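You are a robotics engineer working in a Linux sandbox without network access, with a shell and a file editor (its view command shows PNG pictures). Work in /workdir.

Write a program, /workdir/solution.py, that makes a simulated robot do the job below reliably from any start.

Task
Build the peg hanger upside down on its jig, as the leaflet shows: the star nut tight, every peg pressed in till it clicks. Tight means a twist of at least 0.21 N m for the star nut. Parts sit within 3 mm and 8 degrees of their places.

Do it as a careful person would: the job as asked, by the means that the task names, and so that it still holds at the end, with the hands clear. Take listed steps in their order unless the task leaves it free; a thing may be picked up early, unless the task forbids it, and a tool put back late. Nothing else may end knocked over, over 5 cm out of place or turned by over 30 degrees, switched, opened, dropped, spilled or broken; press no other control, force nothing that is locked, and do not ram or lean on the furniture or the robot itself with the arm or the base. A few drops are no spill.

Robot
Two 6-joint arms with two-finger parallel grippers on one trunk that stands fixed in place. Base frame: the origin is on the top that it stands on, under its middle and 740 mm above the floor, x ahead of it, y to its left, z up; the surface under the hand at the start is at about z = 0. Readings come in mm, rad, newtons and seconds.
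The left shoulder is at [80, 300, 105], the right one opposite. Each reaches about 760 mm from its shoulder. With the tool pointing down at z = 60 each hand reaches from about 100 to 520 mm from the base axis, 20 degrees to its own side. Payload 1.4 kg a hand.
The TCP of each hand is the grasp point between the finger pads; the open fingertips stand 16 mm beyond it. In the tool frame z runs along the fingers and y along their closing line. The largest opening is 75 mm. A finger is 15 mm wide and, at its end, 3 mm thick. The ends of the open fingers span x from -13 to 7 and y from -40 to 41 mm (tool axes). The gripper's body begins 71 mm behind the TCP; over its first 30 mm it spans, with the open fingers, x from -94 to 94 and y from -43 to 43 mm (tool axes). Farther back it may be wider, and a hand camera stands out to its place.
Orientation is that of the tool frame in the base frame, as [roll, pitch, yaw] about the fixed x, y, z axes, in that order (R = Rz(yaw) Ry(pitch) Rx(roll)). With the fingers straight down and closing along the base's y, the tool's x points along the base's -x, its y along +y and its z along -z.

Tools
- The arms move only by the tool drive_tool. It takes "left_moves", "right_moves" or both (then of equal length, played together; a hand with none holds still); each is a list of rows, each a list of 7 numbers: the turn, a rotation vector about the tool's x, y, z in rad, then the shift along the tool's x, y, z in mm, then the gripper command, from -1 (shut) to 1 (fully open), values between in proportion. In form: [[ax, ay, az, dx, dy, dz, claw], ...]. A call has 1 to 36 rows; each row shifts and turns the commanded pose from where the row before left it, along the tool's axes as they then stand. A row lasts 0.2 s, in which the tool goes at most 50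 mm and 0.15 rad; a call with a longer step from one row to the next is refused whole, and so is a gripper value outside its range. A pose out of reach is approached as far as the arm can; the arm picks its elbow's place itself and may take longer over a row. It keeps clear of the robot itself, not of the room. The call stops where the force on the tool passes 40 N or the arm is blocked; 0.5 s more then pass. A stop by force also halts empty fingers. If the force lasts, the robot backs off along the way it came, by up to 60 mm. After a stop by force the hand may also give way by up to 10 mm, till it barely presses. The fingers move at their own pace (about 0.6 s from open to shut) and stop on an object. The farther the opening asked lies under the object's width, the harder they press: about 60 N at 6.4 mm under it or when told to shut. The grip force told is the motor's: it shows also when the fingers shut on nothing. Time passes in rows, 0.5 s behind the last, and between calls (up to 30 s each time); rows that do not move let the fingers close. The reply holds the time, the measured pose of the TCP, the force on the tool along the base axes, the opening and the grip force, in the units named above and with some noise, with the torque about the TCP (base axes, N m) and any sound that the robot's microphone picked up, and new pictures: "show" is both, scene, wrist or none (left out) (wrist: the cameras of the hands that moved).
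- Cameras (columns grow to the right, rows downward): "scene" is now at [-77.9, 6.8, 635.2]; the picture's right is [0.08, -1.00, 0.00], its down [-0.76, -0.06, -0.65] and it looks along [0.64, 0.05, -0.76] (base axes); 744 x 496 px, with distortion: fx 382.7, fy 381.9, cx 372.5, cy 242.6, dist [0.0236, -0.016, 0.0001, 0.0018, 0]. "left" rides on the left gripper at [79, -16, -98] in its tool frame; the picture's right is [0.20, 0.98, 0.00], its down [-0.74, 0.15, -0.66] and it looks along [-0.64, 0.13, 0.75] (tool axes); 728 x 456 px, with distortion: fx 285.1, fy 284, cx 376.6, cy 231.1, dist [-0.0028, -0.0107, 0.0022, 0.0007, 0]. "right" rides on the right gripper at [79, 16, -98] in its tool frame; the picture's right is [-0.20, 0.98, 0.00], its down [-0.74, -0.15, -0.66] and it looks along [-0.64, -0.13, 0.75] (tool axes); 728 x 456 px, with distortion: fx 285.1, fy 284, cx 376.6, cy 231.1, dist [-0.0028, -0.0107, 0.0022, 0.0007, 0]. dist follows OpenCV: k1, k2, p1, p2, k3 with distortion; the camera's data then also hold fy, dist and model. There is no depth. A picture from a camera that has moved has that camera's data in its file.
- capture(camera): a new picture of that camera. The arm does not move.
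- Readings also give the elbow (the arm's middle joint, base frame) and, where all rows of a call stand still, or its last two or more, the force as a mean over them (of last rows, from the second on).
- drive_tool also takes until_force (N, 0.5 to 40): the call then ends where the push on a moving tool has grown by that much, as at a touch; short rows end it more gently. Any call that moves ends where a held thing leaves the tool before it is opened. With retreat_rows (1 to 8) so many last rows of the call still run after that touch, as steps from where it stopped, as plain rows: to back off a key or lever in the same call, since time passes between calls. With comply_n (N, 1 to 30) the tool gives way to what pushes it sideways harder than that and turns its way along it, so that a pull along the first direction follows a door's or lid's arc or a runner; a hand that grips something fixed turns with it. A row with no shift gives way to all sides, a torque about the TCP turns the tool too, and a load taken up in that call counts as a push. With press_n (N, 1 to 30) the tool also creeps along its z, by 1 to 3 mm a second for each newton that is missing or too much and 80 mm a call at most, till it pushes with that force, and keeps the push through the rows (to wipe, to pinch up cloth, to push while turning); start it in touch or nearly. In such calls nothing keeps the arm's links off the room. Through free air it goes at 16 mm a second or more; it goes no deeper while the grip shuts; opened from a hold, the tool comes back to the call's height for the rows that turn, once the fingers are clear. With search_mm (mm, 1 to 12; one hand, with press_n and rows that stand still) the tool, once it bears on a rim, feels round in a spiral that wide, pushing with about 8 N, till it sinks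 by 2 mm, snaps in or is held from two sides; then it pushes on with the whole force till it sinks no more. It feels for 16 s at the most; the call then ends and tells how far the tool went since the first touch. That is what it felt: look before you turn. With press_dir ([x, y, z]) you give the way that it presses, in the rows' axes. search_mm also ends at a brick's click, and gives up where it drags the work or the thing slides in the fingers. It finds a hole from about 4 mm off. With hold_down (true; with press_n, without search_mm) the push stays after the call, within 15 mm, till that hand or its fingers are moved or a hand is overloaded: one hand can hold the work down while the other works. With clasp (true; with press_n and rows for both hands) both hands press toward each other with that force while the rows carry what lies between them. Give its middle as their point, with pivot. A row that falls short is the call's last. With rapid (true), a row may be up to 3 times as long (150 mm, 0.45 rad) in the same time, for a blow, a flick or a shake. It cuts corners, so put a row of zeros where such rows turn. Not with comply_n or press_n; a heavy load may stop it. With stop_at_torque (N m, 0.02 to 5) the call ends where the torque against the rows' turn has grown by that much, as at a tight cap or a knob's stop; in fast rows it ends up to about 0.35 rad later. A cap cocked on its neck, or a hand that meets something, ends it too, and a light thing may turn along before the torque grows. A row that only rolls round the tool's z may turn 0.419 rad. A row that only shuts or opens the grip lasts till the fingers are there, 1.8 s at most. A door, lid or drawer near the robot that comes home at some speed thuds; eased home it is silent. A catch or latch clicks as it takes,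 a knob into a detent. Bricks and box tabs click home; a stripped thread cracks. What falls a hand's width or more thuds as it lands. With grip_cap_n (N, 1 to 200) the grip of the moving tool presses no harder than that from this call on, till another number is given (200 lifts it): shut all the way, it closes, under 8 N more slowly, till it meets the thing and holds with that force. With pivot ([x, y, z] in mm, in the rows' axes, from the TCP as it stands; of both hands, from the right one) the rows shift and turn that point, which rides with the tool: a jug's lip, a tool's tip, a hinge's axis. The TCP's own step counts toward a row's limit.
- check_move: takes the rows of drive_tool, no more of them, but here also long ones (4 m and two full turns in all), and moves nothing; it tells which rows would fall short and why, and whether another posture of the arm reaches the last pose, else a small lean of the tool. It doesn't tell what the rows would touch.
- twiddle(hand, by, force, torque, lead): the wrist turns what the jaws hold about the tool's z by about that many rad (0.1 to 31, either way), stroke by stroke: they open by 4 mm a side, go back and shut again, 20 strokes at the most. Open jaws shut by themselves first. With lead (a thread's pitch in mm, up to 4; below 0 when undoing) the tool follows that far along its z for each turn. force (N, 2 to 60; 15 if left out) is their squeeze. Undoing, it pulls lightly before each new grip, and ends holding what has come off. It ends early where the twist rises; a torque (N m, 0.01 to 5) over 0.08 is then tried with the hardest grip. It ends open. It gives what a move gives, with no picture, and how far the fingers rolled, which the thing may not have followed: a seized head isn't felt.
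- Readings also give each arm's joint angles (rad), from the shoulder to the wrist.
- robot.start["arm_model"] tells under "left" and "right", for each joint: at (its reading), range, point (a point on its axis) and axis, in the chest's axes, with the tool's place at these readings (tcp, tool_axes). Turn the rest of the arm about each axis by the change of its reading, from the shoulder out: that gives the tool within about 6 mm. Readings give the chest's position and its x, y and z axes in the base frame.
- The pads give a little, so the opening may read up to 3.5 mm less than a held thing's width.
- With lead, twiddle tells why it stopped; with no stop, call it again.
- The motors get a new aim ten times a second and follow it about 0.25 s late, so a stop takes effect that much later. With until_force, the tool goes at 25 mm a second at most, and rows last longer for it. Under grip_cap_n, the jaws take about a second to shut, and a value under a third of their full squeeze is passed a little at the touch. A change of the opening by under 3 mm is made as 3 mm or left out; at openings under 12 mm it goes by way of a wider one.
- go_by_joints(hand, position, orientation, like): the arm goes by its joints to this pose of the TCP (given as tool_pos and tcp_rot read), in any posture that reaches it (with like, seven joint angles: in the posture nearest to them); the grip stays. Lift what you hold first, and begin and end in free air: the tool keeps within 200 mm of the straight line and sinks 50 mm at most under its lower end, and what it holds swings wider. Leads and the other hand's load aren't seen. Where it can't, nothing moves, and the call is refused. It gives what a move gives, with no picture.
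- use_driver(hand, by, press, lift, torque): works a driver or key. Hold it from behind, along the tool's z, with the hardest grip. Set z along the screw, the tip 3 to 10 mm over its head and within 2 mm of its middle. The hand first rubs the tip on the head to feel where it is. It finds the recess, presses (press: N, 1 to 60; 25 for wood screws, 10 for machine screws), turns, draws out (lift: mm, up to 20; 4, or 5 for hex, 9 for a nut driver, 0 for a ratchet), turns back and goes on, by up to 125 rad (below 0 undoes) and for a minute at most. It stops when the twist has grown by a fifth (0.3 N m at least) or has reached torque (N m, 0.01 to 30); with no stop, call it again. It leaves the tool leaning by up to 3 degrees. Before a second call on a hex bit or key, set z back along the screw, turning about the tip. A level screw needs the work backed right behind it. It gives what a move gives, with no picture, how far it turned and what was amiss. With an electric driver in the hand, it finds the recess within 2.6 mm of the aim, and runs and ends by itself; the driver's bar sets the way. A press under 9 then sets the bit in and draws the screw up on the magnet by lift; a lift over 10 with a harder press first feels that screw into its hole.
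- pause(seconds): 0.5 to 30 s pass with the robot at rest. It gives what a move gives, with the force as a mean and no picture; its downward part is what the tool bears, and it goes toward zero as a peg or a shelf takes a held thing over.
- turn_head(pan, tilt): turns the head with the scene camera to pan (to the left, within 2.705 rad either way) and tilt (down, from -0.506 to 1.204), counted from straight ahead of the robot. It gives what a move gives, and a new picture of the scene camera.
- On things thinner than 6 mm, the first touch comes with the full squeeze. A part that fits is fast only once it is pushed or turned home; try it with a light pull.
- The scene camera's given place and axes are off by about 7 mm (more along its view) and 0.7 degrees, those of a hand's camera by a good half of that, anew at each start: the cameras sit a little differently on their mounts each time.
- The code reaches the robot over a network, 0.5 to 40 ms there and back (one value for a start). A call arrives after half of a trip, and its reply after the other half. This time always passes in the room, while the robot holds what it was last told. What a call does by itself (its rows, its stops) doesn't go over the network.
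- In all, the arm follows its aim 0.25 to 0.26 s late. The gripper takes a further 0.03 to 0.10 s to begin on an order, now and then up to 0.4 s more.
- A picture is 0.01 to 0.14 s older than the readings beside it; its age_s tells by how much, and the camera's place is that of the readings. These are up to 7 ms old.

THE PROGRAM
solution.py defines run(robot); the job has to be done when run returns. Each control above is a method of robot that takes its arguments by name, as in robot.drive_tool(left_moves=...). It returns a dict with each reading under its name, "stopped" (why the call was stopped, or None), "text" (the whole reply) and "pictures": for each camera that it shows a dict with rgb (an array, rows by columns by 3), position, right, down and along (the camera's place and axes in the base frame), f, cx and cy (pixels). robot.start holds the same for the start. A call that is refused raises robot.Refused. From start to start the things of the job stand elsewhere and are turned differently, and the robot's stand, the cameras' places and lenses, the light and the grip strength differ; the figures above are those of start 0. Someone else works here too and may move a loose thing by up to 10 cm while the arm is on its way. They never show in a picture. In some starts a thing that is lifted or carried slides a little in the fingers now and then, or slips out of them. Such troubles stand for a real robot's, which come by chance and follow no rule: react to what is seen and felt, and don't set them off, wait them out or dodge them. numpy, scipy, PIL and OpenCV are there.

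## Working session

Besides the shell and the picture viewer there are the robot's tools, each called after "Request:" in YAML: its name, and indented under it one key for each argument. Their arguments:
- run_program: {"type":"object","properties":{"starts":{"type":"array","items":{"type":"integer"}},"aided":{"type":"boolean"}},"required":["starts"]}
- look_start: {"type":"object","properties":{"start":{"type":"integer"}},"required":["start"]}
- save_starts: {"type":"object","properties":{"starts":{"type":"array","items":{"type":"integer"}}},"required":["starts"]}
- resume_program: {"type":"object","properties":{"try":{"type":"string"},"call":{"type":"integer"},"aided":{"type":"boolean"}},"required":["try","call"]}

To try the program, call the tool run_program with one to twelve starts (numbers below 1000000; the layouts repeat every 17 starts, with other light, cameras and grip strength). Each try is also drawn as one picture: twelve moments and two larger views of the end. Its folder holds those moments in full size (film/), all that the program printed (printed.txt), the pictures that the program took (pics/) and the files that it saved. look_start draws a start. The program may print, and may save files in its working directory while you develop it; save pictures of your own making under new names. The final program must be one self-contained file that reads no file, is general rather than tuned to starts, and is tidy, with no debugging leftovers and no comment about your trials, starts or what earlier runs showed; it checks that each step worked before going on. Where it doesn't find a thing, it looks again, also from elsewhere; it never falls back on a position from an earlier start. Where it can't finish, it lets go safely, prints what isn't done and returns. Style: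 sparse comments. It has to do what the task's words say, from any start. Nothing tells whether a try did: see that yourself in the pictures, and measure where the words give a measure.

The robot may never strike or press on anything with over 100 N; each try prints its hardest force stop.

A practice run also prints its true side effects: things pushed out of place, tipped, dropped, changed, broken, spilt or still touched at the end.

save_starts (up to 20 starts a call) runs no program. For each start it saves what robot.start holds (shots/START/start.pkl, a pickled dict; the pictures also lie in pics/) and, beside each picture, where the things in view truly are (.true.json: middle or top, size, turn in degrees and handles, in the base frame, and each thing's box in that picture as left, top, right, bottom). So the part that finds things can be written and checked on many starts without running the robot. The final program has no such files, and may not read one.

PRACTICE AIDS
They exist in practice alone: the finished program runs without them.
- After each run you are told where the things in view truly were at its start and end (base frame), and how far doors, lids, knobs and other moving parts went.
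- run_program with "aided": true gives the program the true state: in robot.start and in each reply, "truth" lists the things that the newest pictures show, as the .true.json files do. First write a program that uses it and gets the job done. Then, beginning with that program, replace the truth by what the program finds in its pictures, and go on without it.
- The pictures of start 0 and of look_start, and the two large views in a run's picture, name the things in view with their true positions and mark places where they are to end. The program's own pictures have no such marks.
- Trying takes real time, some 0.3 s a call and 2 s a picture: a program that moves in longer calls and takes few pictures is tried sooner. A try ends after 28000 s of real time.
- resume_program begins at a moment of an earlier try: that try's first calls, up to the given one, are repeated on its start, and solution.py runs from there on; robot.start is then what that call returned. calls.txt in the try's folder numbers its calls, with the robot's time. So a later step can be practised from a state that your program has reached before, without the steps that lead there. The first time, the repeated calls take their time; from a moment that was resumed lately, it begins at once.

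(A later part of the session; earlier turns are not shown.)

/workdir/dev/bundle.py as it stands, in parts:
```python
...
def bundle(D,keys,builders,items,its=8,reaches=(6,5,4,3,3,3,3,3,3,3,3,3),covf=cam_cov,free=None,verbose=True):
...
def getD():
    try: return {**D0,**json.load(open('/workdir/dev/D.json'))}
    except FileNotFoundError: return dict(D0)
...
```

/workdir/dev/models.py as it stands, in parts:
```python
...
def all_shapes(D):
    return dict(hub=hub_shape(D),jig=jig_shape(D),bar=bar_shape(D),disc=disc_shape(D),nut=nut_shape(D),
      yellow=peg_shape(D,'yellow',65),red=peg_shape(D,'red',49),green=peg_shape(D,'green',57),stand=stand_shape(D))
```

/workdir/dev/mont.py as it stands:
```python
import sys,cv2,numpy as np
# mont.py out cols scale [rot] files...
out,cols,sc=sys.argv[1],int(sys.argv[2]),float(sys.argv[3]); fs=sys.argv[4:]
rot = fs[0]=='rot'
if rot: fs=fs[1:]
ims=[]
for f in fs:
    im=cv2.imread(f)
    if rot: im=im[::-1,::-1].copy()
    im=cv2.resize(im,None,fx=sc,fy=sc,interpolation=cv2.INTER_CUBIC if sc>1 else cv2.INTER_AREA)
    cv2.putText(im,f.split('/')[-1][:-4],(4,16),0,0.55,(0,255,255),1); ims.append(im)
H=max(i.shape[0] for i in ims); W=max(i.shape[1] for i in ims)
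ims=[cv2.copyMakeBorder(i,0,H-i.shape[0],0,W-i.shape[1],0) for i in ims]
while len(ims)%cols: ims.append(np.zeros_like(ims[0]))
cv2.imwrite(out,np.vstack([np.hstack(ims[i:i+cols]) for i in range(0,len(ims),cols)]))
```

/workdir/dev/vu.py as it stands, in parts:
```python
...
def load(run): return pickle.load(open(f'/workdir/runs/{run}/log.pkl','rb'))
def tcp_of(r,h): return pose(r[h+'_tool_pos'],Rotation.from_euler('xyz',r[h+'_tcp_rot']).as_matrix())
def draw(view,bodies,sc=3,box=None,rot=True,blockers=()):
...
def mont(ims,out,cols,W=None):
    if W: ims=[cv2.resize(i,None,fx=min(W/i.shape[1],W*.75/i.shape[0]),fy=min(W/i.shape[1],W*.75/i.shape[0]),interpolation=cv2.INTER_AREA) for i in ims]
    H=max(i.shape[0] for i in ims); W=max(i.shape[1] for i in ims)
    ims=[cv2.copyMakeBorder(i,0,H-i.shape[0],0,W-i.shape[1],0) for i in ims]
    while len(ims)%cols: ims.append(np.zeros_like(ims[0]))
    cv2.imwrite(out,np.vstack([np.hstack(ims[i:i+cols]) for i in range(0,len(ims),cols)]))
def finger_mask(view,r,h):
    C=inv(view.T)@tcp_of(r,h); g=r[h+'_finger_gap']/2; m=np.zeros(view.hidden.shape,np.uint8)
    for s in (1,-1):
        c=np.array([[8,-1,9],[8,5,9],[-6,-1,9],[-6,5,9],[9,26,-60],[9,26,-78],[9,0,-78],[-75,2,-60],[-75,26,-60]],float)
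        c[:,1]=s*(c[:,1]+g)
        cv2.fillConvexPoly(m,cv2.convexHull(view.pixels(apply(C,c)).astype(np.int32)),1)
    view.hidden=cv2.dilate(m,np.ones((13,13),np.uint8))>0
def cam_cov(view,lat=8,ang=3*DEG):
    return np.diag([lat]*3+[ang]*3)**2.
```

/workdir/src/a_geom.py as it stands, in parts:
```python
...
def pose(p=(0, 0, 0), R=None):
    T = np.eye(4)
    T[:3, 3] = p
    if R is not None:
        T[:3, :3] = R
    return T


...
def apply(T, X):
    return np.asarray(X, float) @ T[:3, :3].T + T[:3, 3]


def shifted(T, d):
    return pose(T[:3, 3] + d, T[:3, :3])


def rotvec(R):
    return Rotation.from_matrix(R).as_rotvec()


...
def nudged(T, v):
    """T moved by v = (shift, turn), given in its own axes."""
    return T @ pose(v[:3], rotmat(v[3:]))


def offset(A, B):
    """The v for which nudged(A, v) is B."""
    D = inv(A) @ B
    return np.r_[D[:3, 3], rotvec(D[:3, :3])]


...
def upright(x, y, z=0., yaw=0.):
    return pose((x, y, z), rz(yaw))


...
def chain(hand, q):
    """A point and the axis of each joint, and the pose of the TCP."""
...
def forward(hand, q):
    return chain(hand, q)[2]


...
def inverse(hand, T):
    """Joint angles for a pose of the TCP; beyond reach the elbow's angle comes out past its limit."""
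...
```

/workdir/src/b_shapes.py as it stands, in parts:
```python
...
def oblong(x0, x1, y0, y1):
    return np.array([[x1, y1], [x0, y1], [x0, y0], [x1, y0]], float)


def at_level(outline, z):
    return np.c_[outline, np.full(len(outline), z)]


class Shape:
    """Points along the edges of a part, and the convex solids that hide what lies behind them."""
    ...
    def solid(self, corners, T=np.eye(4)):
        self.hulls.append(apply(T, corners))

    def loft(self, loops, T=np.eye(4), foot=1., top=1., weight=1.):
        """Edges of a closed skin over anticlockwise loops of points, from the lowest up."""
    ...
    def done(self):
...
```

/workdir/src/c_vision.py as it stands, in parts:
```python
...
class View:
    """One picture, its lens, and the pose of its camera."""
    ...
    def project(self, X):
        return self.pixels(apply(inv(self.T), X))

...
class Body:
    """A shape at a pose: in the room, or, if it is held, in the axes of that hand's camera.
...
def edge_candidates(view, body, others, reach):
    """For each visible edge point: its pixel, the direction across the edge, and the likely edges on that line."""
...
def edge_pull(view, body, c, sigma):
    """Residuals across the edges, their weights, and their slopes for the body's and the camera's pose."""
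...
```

```bash
cd /workdir && cat > /tmp/k2.py <<'EOF'
exec(open('/workdir/dev/bundle.py').read())
from scipy.optimize import least_squares
st,log=load('005_start0')
V=pickle.load(open('/workdir/dev/jigviews.pkl','rb'))
D=getD(); S=all_shapes(D)
HUB=upright(320,50,0,-45*DEG)
obs=[]
for i,h,T in V:
    r=log[i][2]; v=View(r['pictures'][h]); finger_mask(v,r,h); Tn=v.T.copy(); v.T=T.copy()
    B=[Body(S['hub'],HUB),Body(S['jig'],HUB)]
    fit(v,B,cam_cov(v),reaches=(4,3,3))
    q=inverse(h,tcp_of(r,h)); M=inv(tcp_of(r,h))@Tn
    print(i,h,[round(b.support,2) for b in B],np.sqrt(np.diag(v.cov))*[1,1,1,1/DEG,1/DEG,1/DEG], M[:3,3], r['pictures'][h]['age_s'])
    if B[0].support>.55: obs.append((h,q,M,v.T.copy(),v.cov,i))
pickle.dump(obs,open('/tmp/obs.pkl','wb'))
EOF
python /tmp/k2.py
cat > /tmp/k3.py <<'EOF'
exec(open('/workdir/dev/bundle.py').read())
from scipy.optimize import least_squares
obs=pickle.load(open('/tmp/obs.pkl','rb'))
def grav(h,q):
    P,A,T=chain(h,q)
    # rough masses
    pts=[(P[1]+P[2])/2,(P[2]+P[3])/2,(P[3]+P[4])/2,apply(T,[-30,0,-100])]; m=[1.2,1.0,.4,.8]
    tau=np.zeros(6)
    for k,(p,mm) in enumerate(zip(pts,m)):
        for j in range(1,6):
            if j<=k+1 or k==3: tau[j]+=np.cross(p-P[j],[0,0,-9.8*mm])@A[j]/1000
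    return tau
def run(hs,sag,scale,base):
  def model(x,h,q,M):
    k=3+HANDS.index(h)*27; p=x[k:k+27]
    qq=q+p[:6]+sag*p[12:18]*grav(h,q)+scale*p[18:24]*(q-np.array([0,.3,0,-.5,0,0]))
    T=shifted(forward(h,qq),base*p[24:27])@nudged(M,p[6:12])
    return upright(320,50)@upright(x[0],x[1],0,x[2])@upright(-320,-50)@T
  sig=np.r_[.4,.4,.01,np.tile(np.r_[[.03]*6,[3]*3,[.008]*3,[.01]*6,[.01]*6,[3]*3],2)]
  def f(x):
    out=[x/sig]
    for h,q,M,T,cov,i in obs:
        if h in hs:
            L=np.linalg.cholesky(np.linalg.inv(cov*4+np.diag([.15]*3+[.001]*3)**2))
            out.append(L.T@offset(T,model(x,h,q,M)))
    return np.concatenate(out)
  r=least_squares(f,np.zeros(57),x_scale=sig); x=r.x
  print('sag',sag,'scale',scale,'base',base,'cost',r.cost, x[:3])
  for h in hs:
    k=3+HANDS.index(h)*27; p=x[k:k+27]
    print(h,'dq',p[:6]/DEG,'cam',p[6:9],p[9:12]/DEG,'sag',p[12:18]*1000,'scale',p[18:24]*100,'base',p[24:])
    E=[]
    for hh,q,M,T,cov,i in obs:
        if hh==h:
            Tm=model(x,h,q,M); X=np.array([320,50,100]); E.append(np.r_[apply(Tm@inv(T),X)-X,rotvec(Tm[:3,:3]@T[:3,:3].T)/DEG])
    print('  rms',np.sqrt(np.mean(np.square(E),0)))
  return np.array(E)
for a in ((0,0,0),(1,0,0),(1,1,0),(1,0,1),(1,1,1)): E=run(HANDS,*a)
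print(run(('left',),1,0,0))
EOF
python /tmp/k3.py
```

```text
10 left [np.float64(0.73), np.float64(0.75)] [0.22 0.26 0.13 0.08 0.06 0.04] [ 78.38 -15.89 -98.29] 0.051
11 left [np.float64(0.73), np.float64(0.77)] [0.16 0.22 0.11 0.07 0.04 0.03] [ 78.37 -15.5  -98.01] 0.038
12 left [np.float64(0.76), np.float64(0.77)] [0.25 0.25 0.15 0.07 0.07 0.04] [ 78.42 -15.33 -98.29] 0.049
13 left [np.float64(0.76), np.float64(0.79)] [0.23 0.24 0.14 0.07 0.07 0.05] [ 78.35 -15.4  -97.74] 0.038
14 left [np.float64(0.75), np.float64(0.78)] [0.2  0.27 0.12 0.08 0.05 0.04] [ 78.51 -15.56 -98.33] 0.027
15 left [np.float64(0.75), np.float64(0.75)] [0.33 0.28 0.19 0.07 0.08 0.06] [ 78.48 -15.26 -98.42] 0.05
16 left [np.float64(0.73), np.float64(0.76)] [0.32 0.35 0.18 0.09 0.07 0.05] [ 78.37 -15.52 -98.13] 0.039
17 left [np.float64(0.72), np.float64(0.77)] [0.22 0.27 0.13 0.08 0.06 0.04] [ 78.55 -15.67 -98.04] 0.028
18 left [np.float64(0.74), np.float64(0.77)] [0.21 0.24 0.13 0.08 0.06 0.04] [ 78.57 -15.1  -98.28] 0.05
19 left [np.float64(0.73), np.float64(0.72)] [0.29 0.31 0.17 0.08 0.07 0.05] [ 78.68 -15.78 -97.79] 0.04
20 left [np.float64(0.73), np.float64(0.76)] [0.22 0.26 0.14 0.08 0.06 0.04] [ 78.64 -15.46 -98.51] 0.029
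21 left [np.float64(0.72), np.float64(0.76)] [0.16 0.22 0.11 0.08 0.05 0.03] [ 78.26 -15.7  -98.03] 0.049
22 left [np.float64(0.75), np.float64(0.77)] [0.24 0.28 0.17 0.08 0.07 0.05] [ 78.64 -15.61 -97.9 ] 0.038
25 left [np.float64(0.74), np.float64(0.72)] [0.39 0.52 0.27 0.1  0.08 0.07] [ 78.45 -15.44 -98.15] 0.04
40 right [np.float64(0.75), np.float64(0.77)] [0.23 0.28 0.14 0.08 0.06 0.04] [ 79.17  15.87 -98.8 ] 0.037
41 right [np.float64(0.73), np.float64(0.76)] [0.15 0.22 0.11 0.07 0.04 0.03] [ 79.38  15.6  -98.88] 0.024
43 right [np.float64(0.75), np.float64(0.65)] [0.32 0.29 0.18 0.08 0.08 0.06] [ 79.22  15.69 -98.82] 0.034
44 right [np.float64(0.76), np.float64(0.74)] [0.23 0.24 0.14 0.07 0.07 0.05] [ 79.32  15.8  -99.02] 0.026
45 right [np.float64(0.73), np.float64(0.75)] [0.33 0.26 0.2  0.07 0.08 0.05] [ 79.25  15.78 -98.66] 0.046
46 right [np.float64(0.73), np.float64(0.77)] [0.22 0.27 0.13 0.08 0.06 0.04] [ 79.24  15.72 -98.89] 0.036
sag 0 scale 0 base 0 cost 232.28276834532366 [-3.55  1.45  0.02]
left dq [-1.1  -0.82  0.38 -2.    0.09 -1.06] cam [-2.23 -6.    5.47] [ 0.11 -0.17  0.11] sag [-0.  0.  0. -0.  0. -0.] scale [-0. -0. -0.  0.  0.  0.] base [0. 0. 0.]
  rms [0.49 0.56 0.89 0.11 0.07 0.11]
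right dq [ 0.76 -0.55  0.56 -1.48 -0.34 -0.75] cam [ 4.34 -0.99 10.03] [-0.38 -0.59 -0.72] sag [0. 0. 0. 0. 0. 0.] scale [0. 0. 0. 0. 0. 0.] base [0. 0. 0.]
  rms [0.69 0.68 0.65 0.14 0.1  0.13]
sag 1 scale 0 base 0 cost 163.19703258141743 [-1.87  0.5   0.02]
left dq [-1.16 -2.21  1.87 -2.44  0.07 -1.01] cam [-2.41 -5.13  5.52] [ 0.33 -0.11  0.16] sag [ 0.    2.41 -2.51  4.25 -1.4   0.09] scale [-0.  0.  0.  0.  0. -0.] base [-0. -0.  0.]
  rms [0.52 0.54 0.41 0.15 0.15 0.11]
right dq [ 1.03 -1.54  2.   -1.93 -0.41 -1.  ] cam [4.62 0.84 9.58] [-0.37 -0.63 -0.74] sag [ 0.    1.76 -2.44 -5.22  9.51  0.04] scale [0. 0. 0. 0. 0. 0.] base [0. 0. 0.]
  rms [0.64 0.67 0.41 0.19 0.09 0.13]
sag 1 scale 1 base 0 cost 142.6746563858272 [-1.23  0.12  0.02]
left dq [-0.81 -1.76  2.35 -2.3   0.06 -0.96] cam [-2.53 -5.08  5.87] [ 0.18 -0.12  0.16] sag [-0.    0.63 -3.87  7.02 -0.11  0.14] scale [ 0.86  0.58 -0.82 -0.88 -0.29  0.22] base [ 0. -0.  0.]
  rms [0.61 0.42 0.39 0.14 0.12 0.13]
right dq [ 0.32 -0.99  1.43 -1.99 -0.41 -1.05] cam [ 5.01  1.53 10.73] [-0.57 -0.59 -0.73] sag [-0.   -0.16  0.12  1.98  4.38  0.04] scale [ 1.5   0.37 -1.31 -0.5  -0.55  0.49] base [0. 0. 0.]
  rms [0.59 0.58 0.42 0.19 0.09 0.12]
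sag 1 scale 0 base 1 cost 117.10165971780519 [-0.28 -0.06  0.  ]
left dq [-0.19 -1.16  0.95 -2.54  0.08 -1.09] cam [-2.4  -4.73  5.55] [ 0.33 -0.15  0.14] sag [ 0.    1.23 -1.16  4.09 -6.63  0.08] scale [-0. -0.  0.  0.  0. -0.] base [-8.34 -1.57  0.49]
  rms [0.44 0.46 0.4  0.09 0.08 0.11]
right dq [ 0.56  0.24  0.4  -1.75 -0.38  0.15] cam [4.26 3.45 9.3 ] [-0.17 -0.24 -0.48] sag [-0.   -0.07 -1.97  1.18  2.55  0.03] scale [-0. -0.  0. -0. -0.  0.] base [-7.67 -1.54 -2.39]
  rms [0.56 0.52 0.4  0.09 0.08 0.13]
sag 1 scale 1 base 1 cost 110.306576123037 [-0.28 -0.04  0.  ]
left dq [-0.34 -0.32  0.34 -2.18  0.05 -1.08] cam [-2.56 -3.28  4.48] [ 0.33 -0.13  0.16] sag [ 0.   -0.58 -0.73 -0.64 -1.5   0.11] scale [-0.34  0.38 -0.52 -0.6   0.42  0.05] base [-8.71 -1.07 -2.19]
  rms [0.46 0.43 0.38 0.09 0.06 0.09]
right dq [ 0.2   0.19  0.55 -1.73 -0.39  0.12] cam [4.33 3.49 9.71] [-0.23 -0.23 -0.48] sag [-0.   -0.65 -1.71  1.87  2.34  0.03] scale [ 0.75  0.11 -0.63 -0.51 -0.01  0.21] base [-6.9  -0.95 -2.44]
  rms [0.55 0.5  0.41 0.1  0.08 0.12]
sag 1 scale 0 base 0 cost 94.14383542649573 [-1.19  0.94  0.02]
left dq [-1.3  -2.25  1.91 -2.37  0.08 -1.11] cam [-2.29 -5.37  5.65] [ 0.34 -0.15  0.13] sag [ 0.    2.45 -2.78  4.62 -0.37  0.09] scale [0. 0. 0. 0. 0. 0.] base [0. 0. 0.]
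  rms [0.51 0.52 0.42 0.14 0.16 0.11]
[[-0.66 -0.59  0.3  -0.12 -0.1  -0.08]
 [ 0.7   0.72 -0.08  0.11  0.16  0.07]
 [ 0.14 -0.85  0.14 -0.24 -0.22 -0.02]
 [ 0.19  0.14  0.09 -0.01  0.08 -0.03]
 [-0.3  -0.39  0.28  0.02  0.22 -0.14]
 [ 0.38 -0.    0.54 -0.17 -0.   -0.21]
 [ 0.81  0.63 -0.03 -0.23 -0.07  0.11]
 [ 0.01 -0.03 -0.1  -0.04  0.04 -0.04]
 [ 0.05 -0.16 -0.09 -0.01  0.02 -0.06]
 [-0.1   0.12 -0.82 -0.08 -0.17  0.12]
 [-0.59 -0.59  0.15 -0.09 -0.06 -0.11]
 [ 0.49  0.14  0.22  0.07  0.19  0.05]
 [-0.41 -0.94 -0.9   0.12  0.04  0.14]
 [ 0.99  0.55 -0.68 -0.3  -0.35  0.11]]
```

```bash
cd /workdir && sed -i 's/sig=np.r_\[.4,.4,.01,/sig=np.r_[10,10,.03,/; s/\[.03\]\*6,\[3\]\*3,/[.03]*6,[4,4,7],/' /tmp/k3.py && python /tmp/k3.py | head -28; python dev/mont.py /tmp/m1.png 2 1.2 rot runs/005_start0/pics/00{3,6,8}_left.png runs/005_start0/pics/010_right.png;
```

```text
sag 0 scale 0 base 0 cost 111.07787148630085 [-10.94  -1.43   0.  ]
left dq [ 0.02 -0.34  0.27 -2.46  0.09 -1.18] cam [-2.5  -3.99  5.16] [ 0.26 -0.16  0.08] sag [-0.  0. -0. -0.  0.  0.] scale [-0. -0.  0.  0.  0. -0.] base [-0.  0.  0.]
  rms [0.47 0.52 0.46 0.08 0.05 0.11]
right dq [ 0.25  0.36  0.19 -2.21 -0.39  0.61] cam [4.07 3.43 9.67] [-0.08 -0.13 -0.33] sag [0. 0. 0. 0. 0. 0.] scale [0. 0. 0. 0. 0. 0.] base [0. 0. 0.]
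  rms [0.56 0.49 0.42 0.08 0.1  0.13]
sag 1 scale 0 base 0 cost 100.7019258027667 [-10.52  -3.44  -0.  ]
left dq [ 0.22 -1.07  0.55 -2.33  0.08 -1.17] cam [-2.44 -5.06  5.77] [ 0.33 -0.14  0.09] sag [ 0.    1.17 -0.68  4.64 -5.37  0.09] scale [-0.  0. -0. -0.  0.  0.] base [-0. -0. -0.]
  rms [0.42 0.47 0.4  0.08 0.08 0.11]
right dq [ 0.44  0.96  0.03 -2.17 -0.37  0.61] cam [4.21 3.49 9.94] [-0.1  -0.15 -0.35] sag [ 0.   -0.77 -0.98  3.46  2.06  0.03] scale [0. 0. 0. 0. 0. 0.] base [0. 0. 0.]
  rms [0.55 0.49 0.41 0.08 0.1  0.13]
sag 1 scale 1 base 0 cost 94.68335044162671 [-10.77  -1.86  -0.  ]
left dq [-0.14 -0.19  0.37 -2.37  0.06 -1.16] cam [-2.56 -4.46  5.29] [ 0.28 -0.12  0.11] sag [-0.   -0.61 -0.57  1.99 -0.67  0.11] scale [-0.52  0.45 -0.36 -0.46  0.15  0.04] base [ 0. -0. -0.]
  rms [0.45 0.44 0.38 0.08 0.06 0.09]
right dq [-0.09  0.69  0.33 -1.89 -0.37  0.63] cam [ 4.12  2.7  10.71] [-0.16 -0.13 -0.33] sag [-0.   -0.73 -1.83  2.09  2.01  0.03] scale [ 0.73  0.03 -0.19 -0.56 -0.08  0.18] base [0. 0. 0.]
  rms [0.55 0.47 0.42 0.08 0.1  0.13]
sag 1 scale 0 base 1 cost 100.51963744788667 [-10.06  -3.08  -0.  ]
left dq [ 0.15 -1.1   0.81 -2.49  0.08 -1.16] cam [-2.43 -5.29  5.92] [ 0.32 -0.14  0.09] sag [ 0.    1.19 -1.01  5.31 -4.54  0.09] scale [-0. -0. -0. -0.  0.  0.] base [-0.21  0.01  0.92]
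  rms [0.43 0.46 0.4  0.09 0.08 0.11]
right dq [ 0.41  1.01 -0.04 -2.12 -0.37  0.59] cam [4.25 3.61 9.9 ] [-0.1  -0.16 -0.36] sag [ 0.   -0.82 -1.05  3.7   1.83  0.03] scale [-0. -0. -0. -0.  0.  0.] base [-0.7  -0.29 -0.34]
  rms [0.55 0.49 0.41 0.08 0.1  0.13]
sag 1 scale 1 base 1 cost 94.4090956863451 [-10.19  -2.06  -0.  ]
left dq [-0.15 -0.14  0.11 -2.17  0.06 -1.16] cam [-2.59 -4.02  4.99] [ 0.3  -0.12  0.11] sag [ 0.   -0.69 -0.42  0.33 -0.95  0.11] scale [-0.52  0.42 -0.4  -0.56  0.24  0.04] base [-0.49  0.21 -1.27]
  rms [0.44 0.44 0.38 0.09 0.06 0.09]
right dq [-0.02  0.82  0.22 -1.81 -0.37  0.57] cam [ 4.22  2.97 10.61] [-0.14 -0.16 -0.36] sag [ 0.   -0.82 -2.14  2.19  1.77  0.03] scale [ 0.7   0.   -0.14 -0.58 -0.02  0.16] base [-0.43 -0.39 -0.56]
  rms [0.55 0.47 0.42 0.08 0.1  0.13]
sag 1 scale 0 base 0 cost 64.22561831389318 [-7.47 -0.26  0.01]
left dq [-0.48 -1.08  0.56 -2.33  0.08 -1.17] cam [-2.44 -5.06  5.76] [ 0.33 -0.14  0.09] sag [ 0.    1.17 -0.68  4.63 -5.38  0.09] scale [0. 0. 0. 0. 0. 0.] base [0. 0. 0.]
  rms [0.42 0.47 0.4  0.09 0.08 0.11]
```

View /tmp/m1.png

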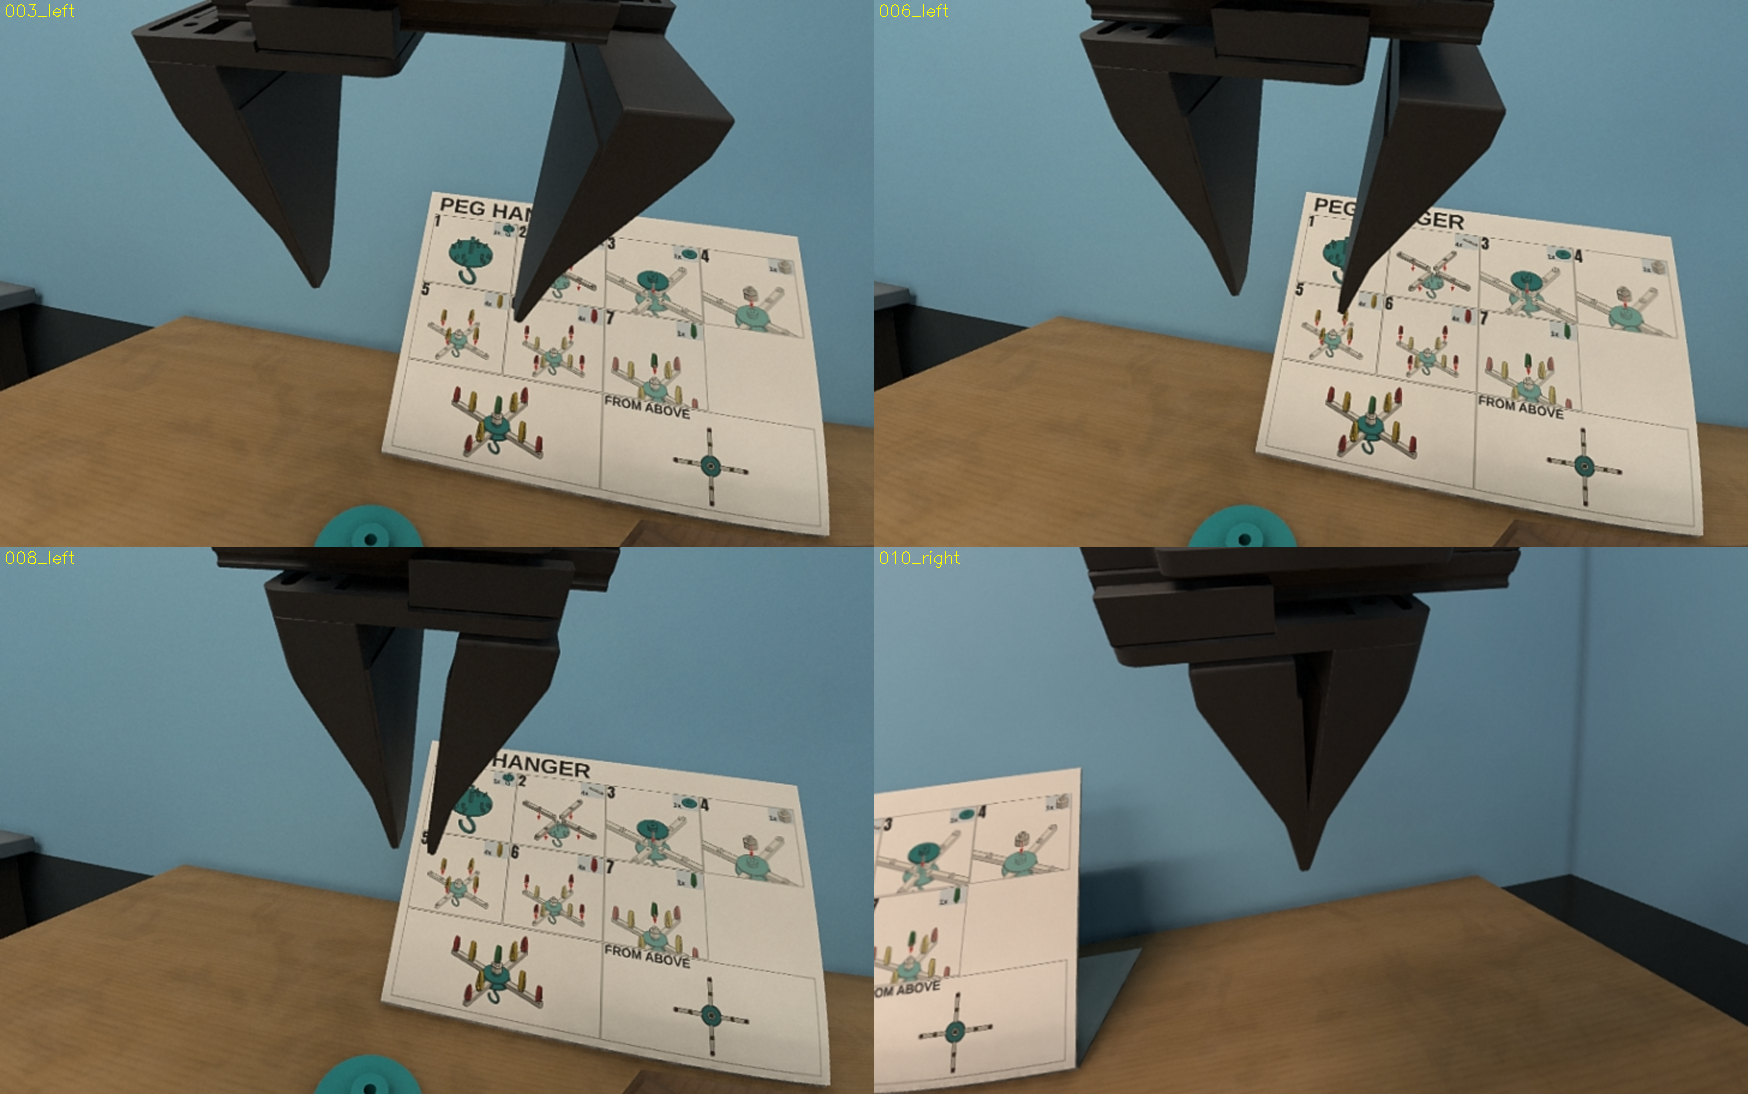

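```bash
cd /workdir && cat > /tmp/f1.py <<'EOF'
exec(open('/workdir/dev/bundle.py').read())
st,log=load('005_start0')
MOUNT={'left':np.r_[-2.5,-3.99,5.16,np.array([.26,-.16,.08])*DEG],'right':np.r_[4.07,3.43,9.67,np.array([-.08,-.13,-.33])*DEG]}
import colorsys
for h in HANDS:
    Ms=[inv(tcp_of(r,h))@View(r['pictures'][h]).T for n,kw,r in log if h in r.get('pictures',{}) and h+'_tool_pos' in r]
    print(h,len(Ms),np.mean(Ms,0).round(4),np.std(Ms,0)[:3,3])
    M=np.mean(Ms,0); M[:3,:3]=Rotation.from_matrix(M[:3,:3]).as_matrix(); MOUNT[h]=nudged(M,MOUNT[h])
    # tip pixels
    rays=[]
    for i in range(2,9):
        r=log[i][2]; v=View(r['pictures'][h]); v.T=MOUNT[h]
        g=r[h+'_finger_gap']; dark=v.rgb.sum(2)<150
        print(i,g,v.project(np.array([[7,g/2,16],[7,-g/2,16],[7,g/2,7],[7,-g/2,7]])).round(1).ravel())
pickle.dump(MOUNT,open('/tmp/mount.pkl','wb'))
ims=[]
for h in HANDS:
  for i in (2,6):
    r=log[i][2]; v=View(r['pictures'][h]); v.T=MOUNT[h]; g=r[h+'_finger_gap']
    im=cv2.resize((255*(v.rgb/255)**.5).astype(np.uint8)[...,::-1],None,fx=4,fy=4,interpolation=cv2.INTER_CUBIC)
    for s in (1,-1):
        for z,c in ((16,(0,0,255)),(7,(0,255,0)),(0,(255,0,0))):
            for x in (7,-8):
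                u,w=(v.project(np.array([x,s*g/2,z]))+.5)*4-.5; cv2.circle(im,(int(u),int(w)),3,c,-1)
    ims.append(im[150*4:300*4,220*4:500*4][::-1,::-1])
mont(ims,'/tmp/m1.png',2,900)
EOF
python /tmp/f1.py
```

```text
left 34 [[  0.2   -0.74  -0.64  78.51]
 [  0.98   0.15   0.13 -15.54]
 [  0.    -0.66   0.75 -98.15]
 [  0.     0.     0.     1.  ]] [0.15 0.18 0.18]
2 75.0 [462.4 210.7 300.5 183.1 467.  222.7 296.1 194.5]
3 55.9 [443.1 207.4 322.5 186.8 446.7 219.4 319.4 198.3]
4 37.9 [424.6 204.2 342.8 190.2 427.2 216.1 340.9 201.8]
5 22.9 [408.9 201.5 359.5 193.1 410.6 213.4 358.5 204.8]
6 10.9 [396.2 199.3 372.7 195.3 397.2 211.2 372.4 207. ]
7 0.0 [384.5 197.3 384.5 197.3 384.9 209.1 384.9 209.1]
8 74.8 [462.2 210.7 300.8 183.1 466.8 222.7 296.3 194.5]
right 29 [[ -0.2   -0.74  -0.64  79.34]
 [  0.98  -0.15  -0.13  15.79]
 [  0.    -0.66   0.75 -98.84]
 [  0.     0.     0.     1.  ]] [0.16 0.17 0.17]
2 75.0 [453.1 163.3 286.9 192.5 457.5 174.  281.9 203.9]
3 55.9 [430.3 167.2 306.6 189.  433.4 178.1 302.6 200.4]
4 37.9 [409.4 170.9 325.5 185.6 411.2 181.8 322.5 196.9]
5 22.9 [392.2 173.9 341.6 182.8 393.  184.9 339.5 194. ]
6 10.9 [378.7 176.3 354.6 180.5 378.7 187.3 353.2 191.7]
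7 0.0 [366.6 178.4 366.6 178.4 365.9 189.5 365.9 189.5]
8 74.8 [452.8 163.3 287.1 192.4 457.2 174.  282.1 203.9]
```

View /tmp/m1.png

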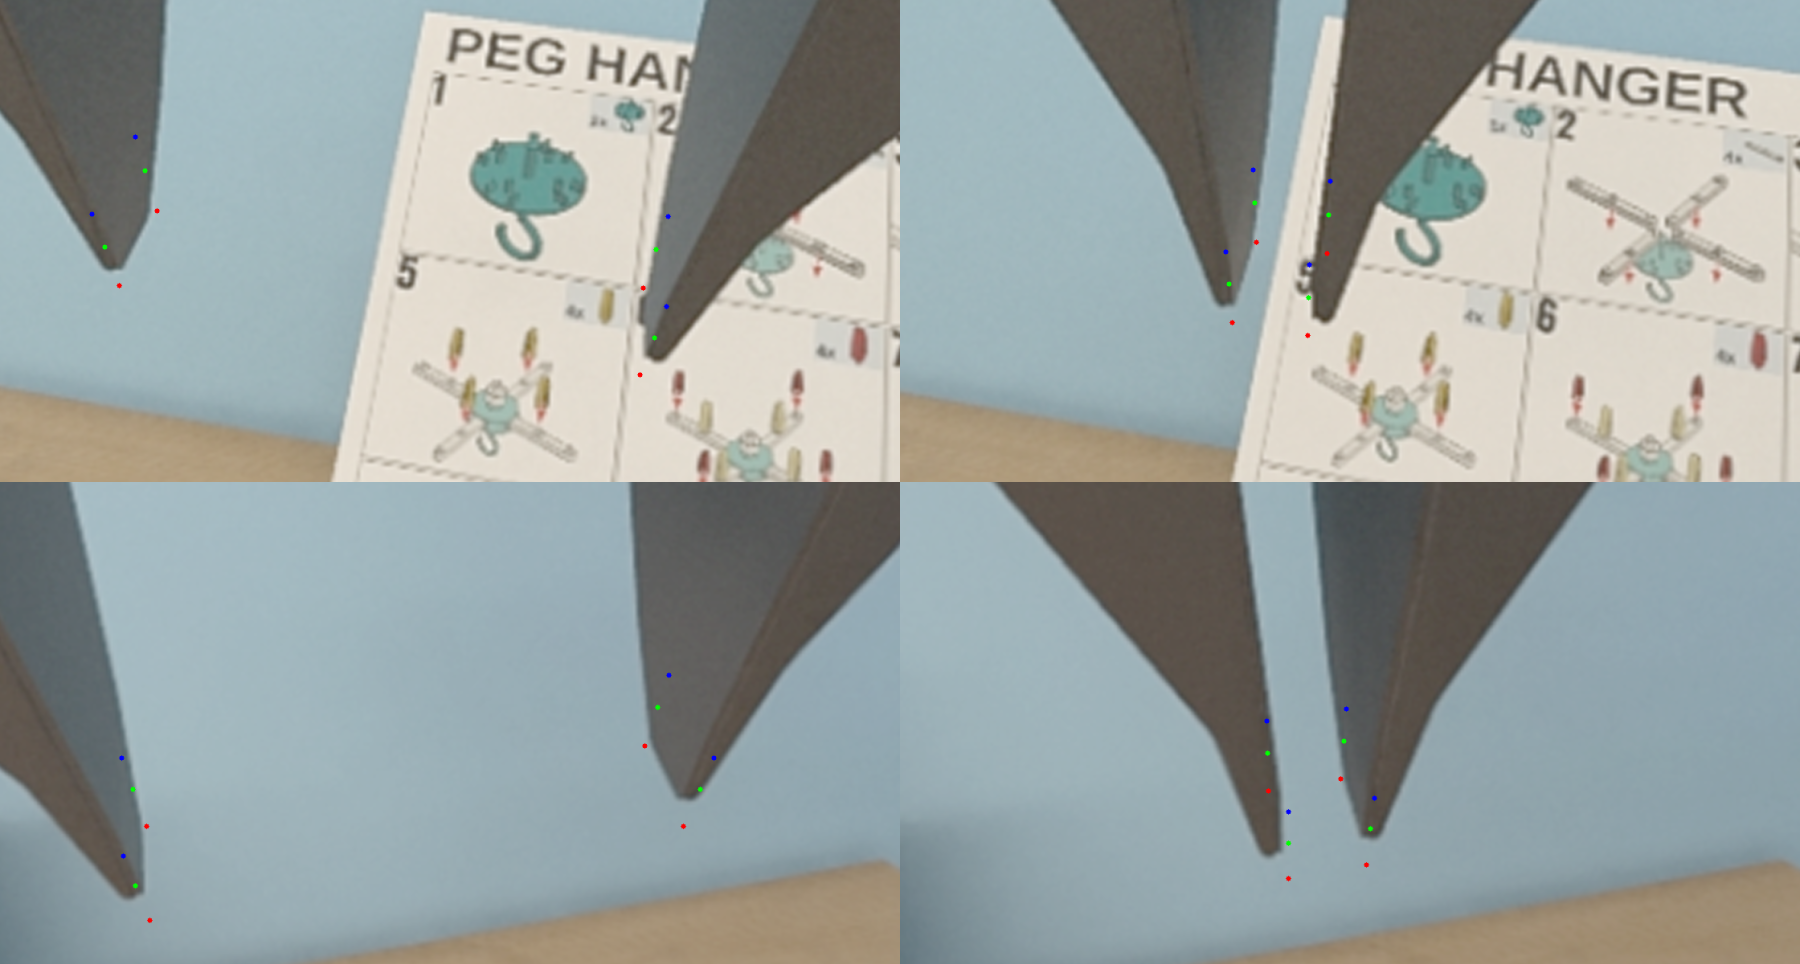

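```bash
cd /workdir && cat > /tmp/f2.py <<'EOF'
exec(open('/workdir/dev/bundle.py').read())
st,log=load('005_start0')
M0=pickle.load(open('/tmp/mount.pkl','rb'))
F=dict(zt=14.,xb=-8.,xf=5.,t0=2.5,zk=-2.,tk=6.,xb2=-45.,xf2=7.,t2=20.,i2=0.,i0=0.)
def finger(F,s):
    sh=Shape('dark',2)
    Z=-38.; k=(F['zk']-F['zt'])/(Z-F['zt']); L=lambda a,b:F[a]+k*(F[b]-F[a])
    rows=[(Z,F['xb2'],F['xf2'],F['i2'],F['t2']),(F['zk'],L('xb','xb2'),L('xf','xf2'),L('i0','i2'),F['tk']),(F['zt'],F['xb'],F['xf'],F['i0'],F['t0'])]
    loops=[at_level(oblong(x0,x1,*sorted((s*i,s*t))),z) for z,x0,x1,i,t in rows]
    sh.loft(loops,foot=0); sh.solid(np.vstack(loops[:2])); sh.solid(np.vstack(loops[1:]))
    return sh.done()
keys=list(F); M={h:M0[h].copy() for h in HANDS}
items=[(h,View(log[i][2]['pictures'][h]),log[i][2][h+'_finger_gap']) for h in HANDS for i in (2,3,4,5,6)]
for it,reach in enumerate((12,10,8,6,5,4,3,3,3,3,3,3)):
    S={s:finger(F,s) for s in (1,-1)}; dP={}
    for s in S:
        for k in keys:
            for eps in (1e-4,-1e-4):
                s2=finger({**F,k:F[k]+eps},s)
                if len(s2.points)==len(S[s].points): break
            dP[s,k]=(s2.points-S[s].points)/eps
    nk=len(keys); N=nk+12; H=np.zeros((N,N)); g=np.zeros(N); stt=[]
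    for j,h in enumerate(HANDS):
        sl=slice(nk+6*j,nk+6*j+6); Pi=np.diag(np.r_[[.3]*3,[.002]*3]**-2.); H[sl,sl]+=Pi; g[sl]-=Pi@offset(M0[h],M[h])
    for h,v,gap in items:
        v.T=M[h]; B={s:Body(S[s],pose((0,s*gap/2,0))) for s in S}; j=HANDS.index(h)
        for s,b in B.items():
            c=edge_candidates(v,b,list(B.values()),reach)
            res,w,own,cam=edge_pull(v,b,c,max(.6,reach*.3)); J=np.zeros((len(w),N)); J[:,nk+6*j:nk+6*j+6]=cam
            for i,k in enumerate(keys): J[:,i]=np.sum(own[:,:3]*dP[s,k][c['idx']],1)
            stt.append((w.mean(),np.sqrt(np.sum(w*res**2)/w.sum())))
            H+=J.T@(J*w[:,None]); g+=J.T@(w*res)
    H[:nk,:nk]+=np.eye(nk)/2**2
    x=np.linalg.solve(H,g)
    for i,k in enumerate(keys): F[k]+=x[i]
    for j,h in enumerate(HANDS): M[h]=nudged(M[h],x[nk+6*j:nk+6*j+6])
print(np.mean(stt,0),{k:round(float(v),2) for k,v in F.items()},[offset(M0[h],M[h])*[1,1,1,57,57,57] for h in HANDS])
ims=[]
for h,v,gap in items[0:1]+items[3:4]+items[5:6]+items[8:9]:
    v.T=M[h]; ims.append(draw(v,[Body(finger(F,s),pose((0,s*gap/2,0))) for s in (1,-1)],3,[0,1]))
mont(ims,'/tmp/m1.png',2,900)
EOF
python /tmp/f2.py
```

```text
[0.89 0.36] {'zt': 13.53, 'xb': -6.98, 'xf': 5.12, 't0': 2.91, 'zk': -12.94, 'tk': 7.71, 'xb2': -54.09, 'xf2': 4.86, 't2': 18.29, 'i2': 2.4, 'i0': -0.29} [array([ 0.03,  0.6 ,  0.19, -0.04, -0.02,  0.08]), array([-0.74, -0.48, -0.09,  0.11,  0.15,  0.18])]
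```

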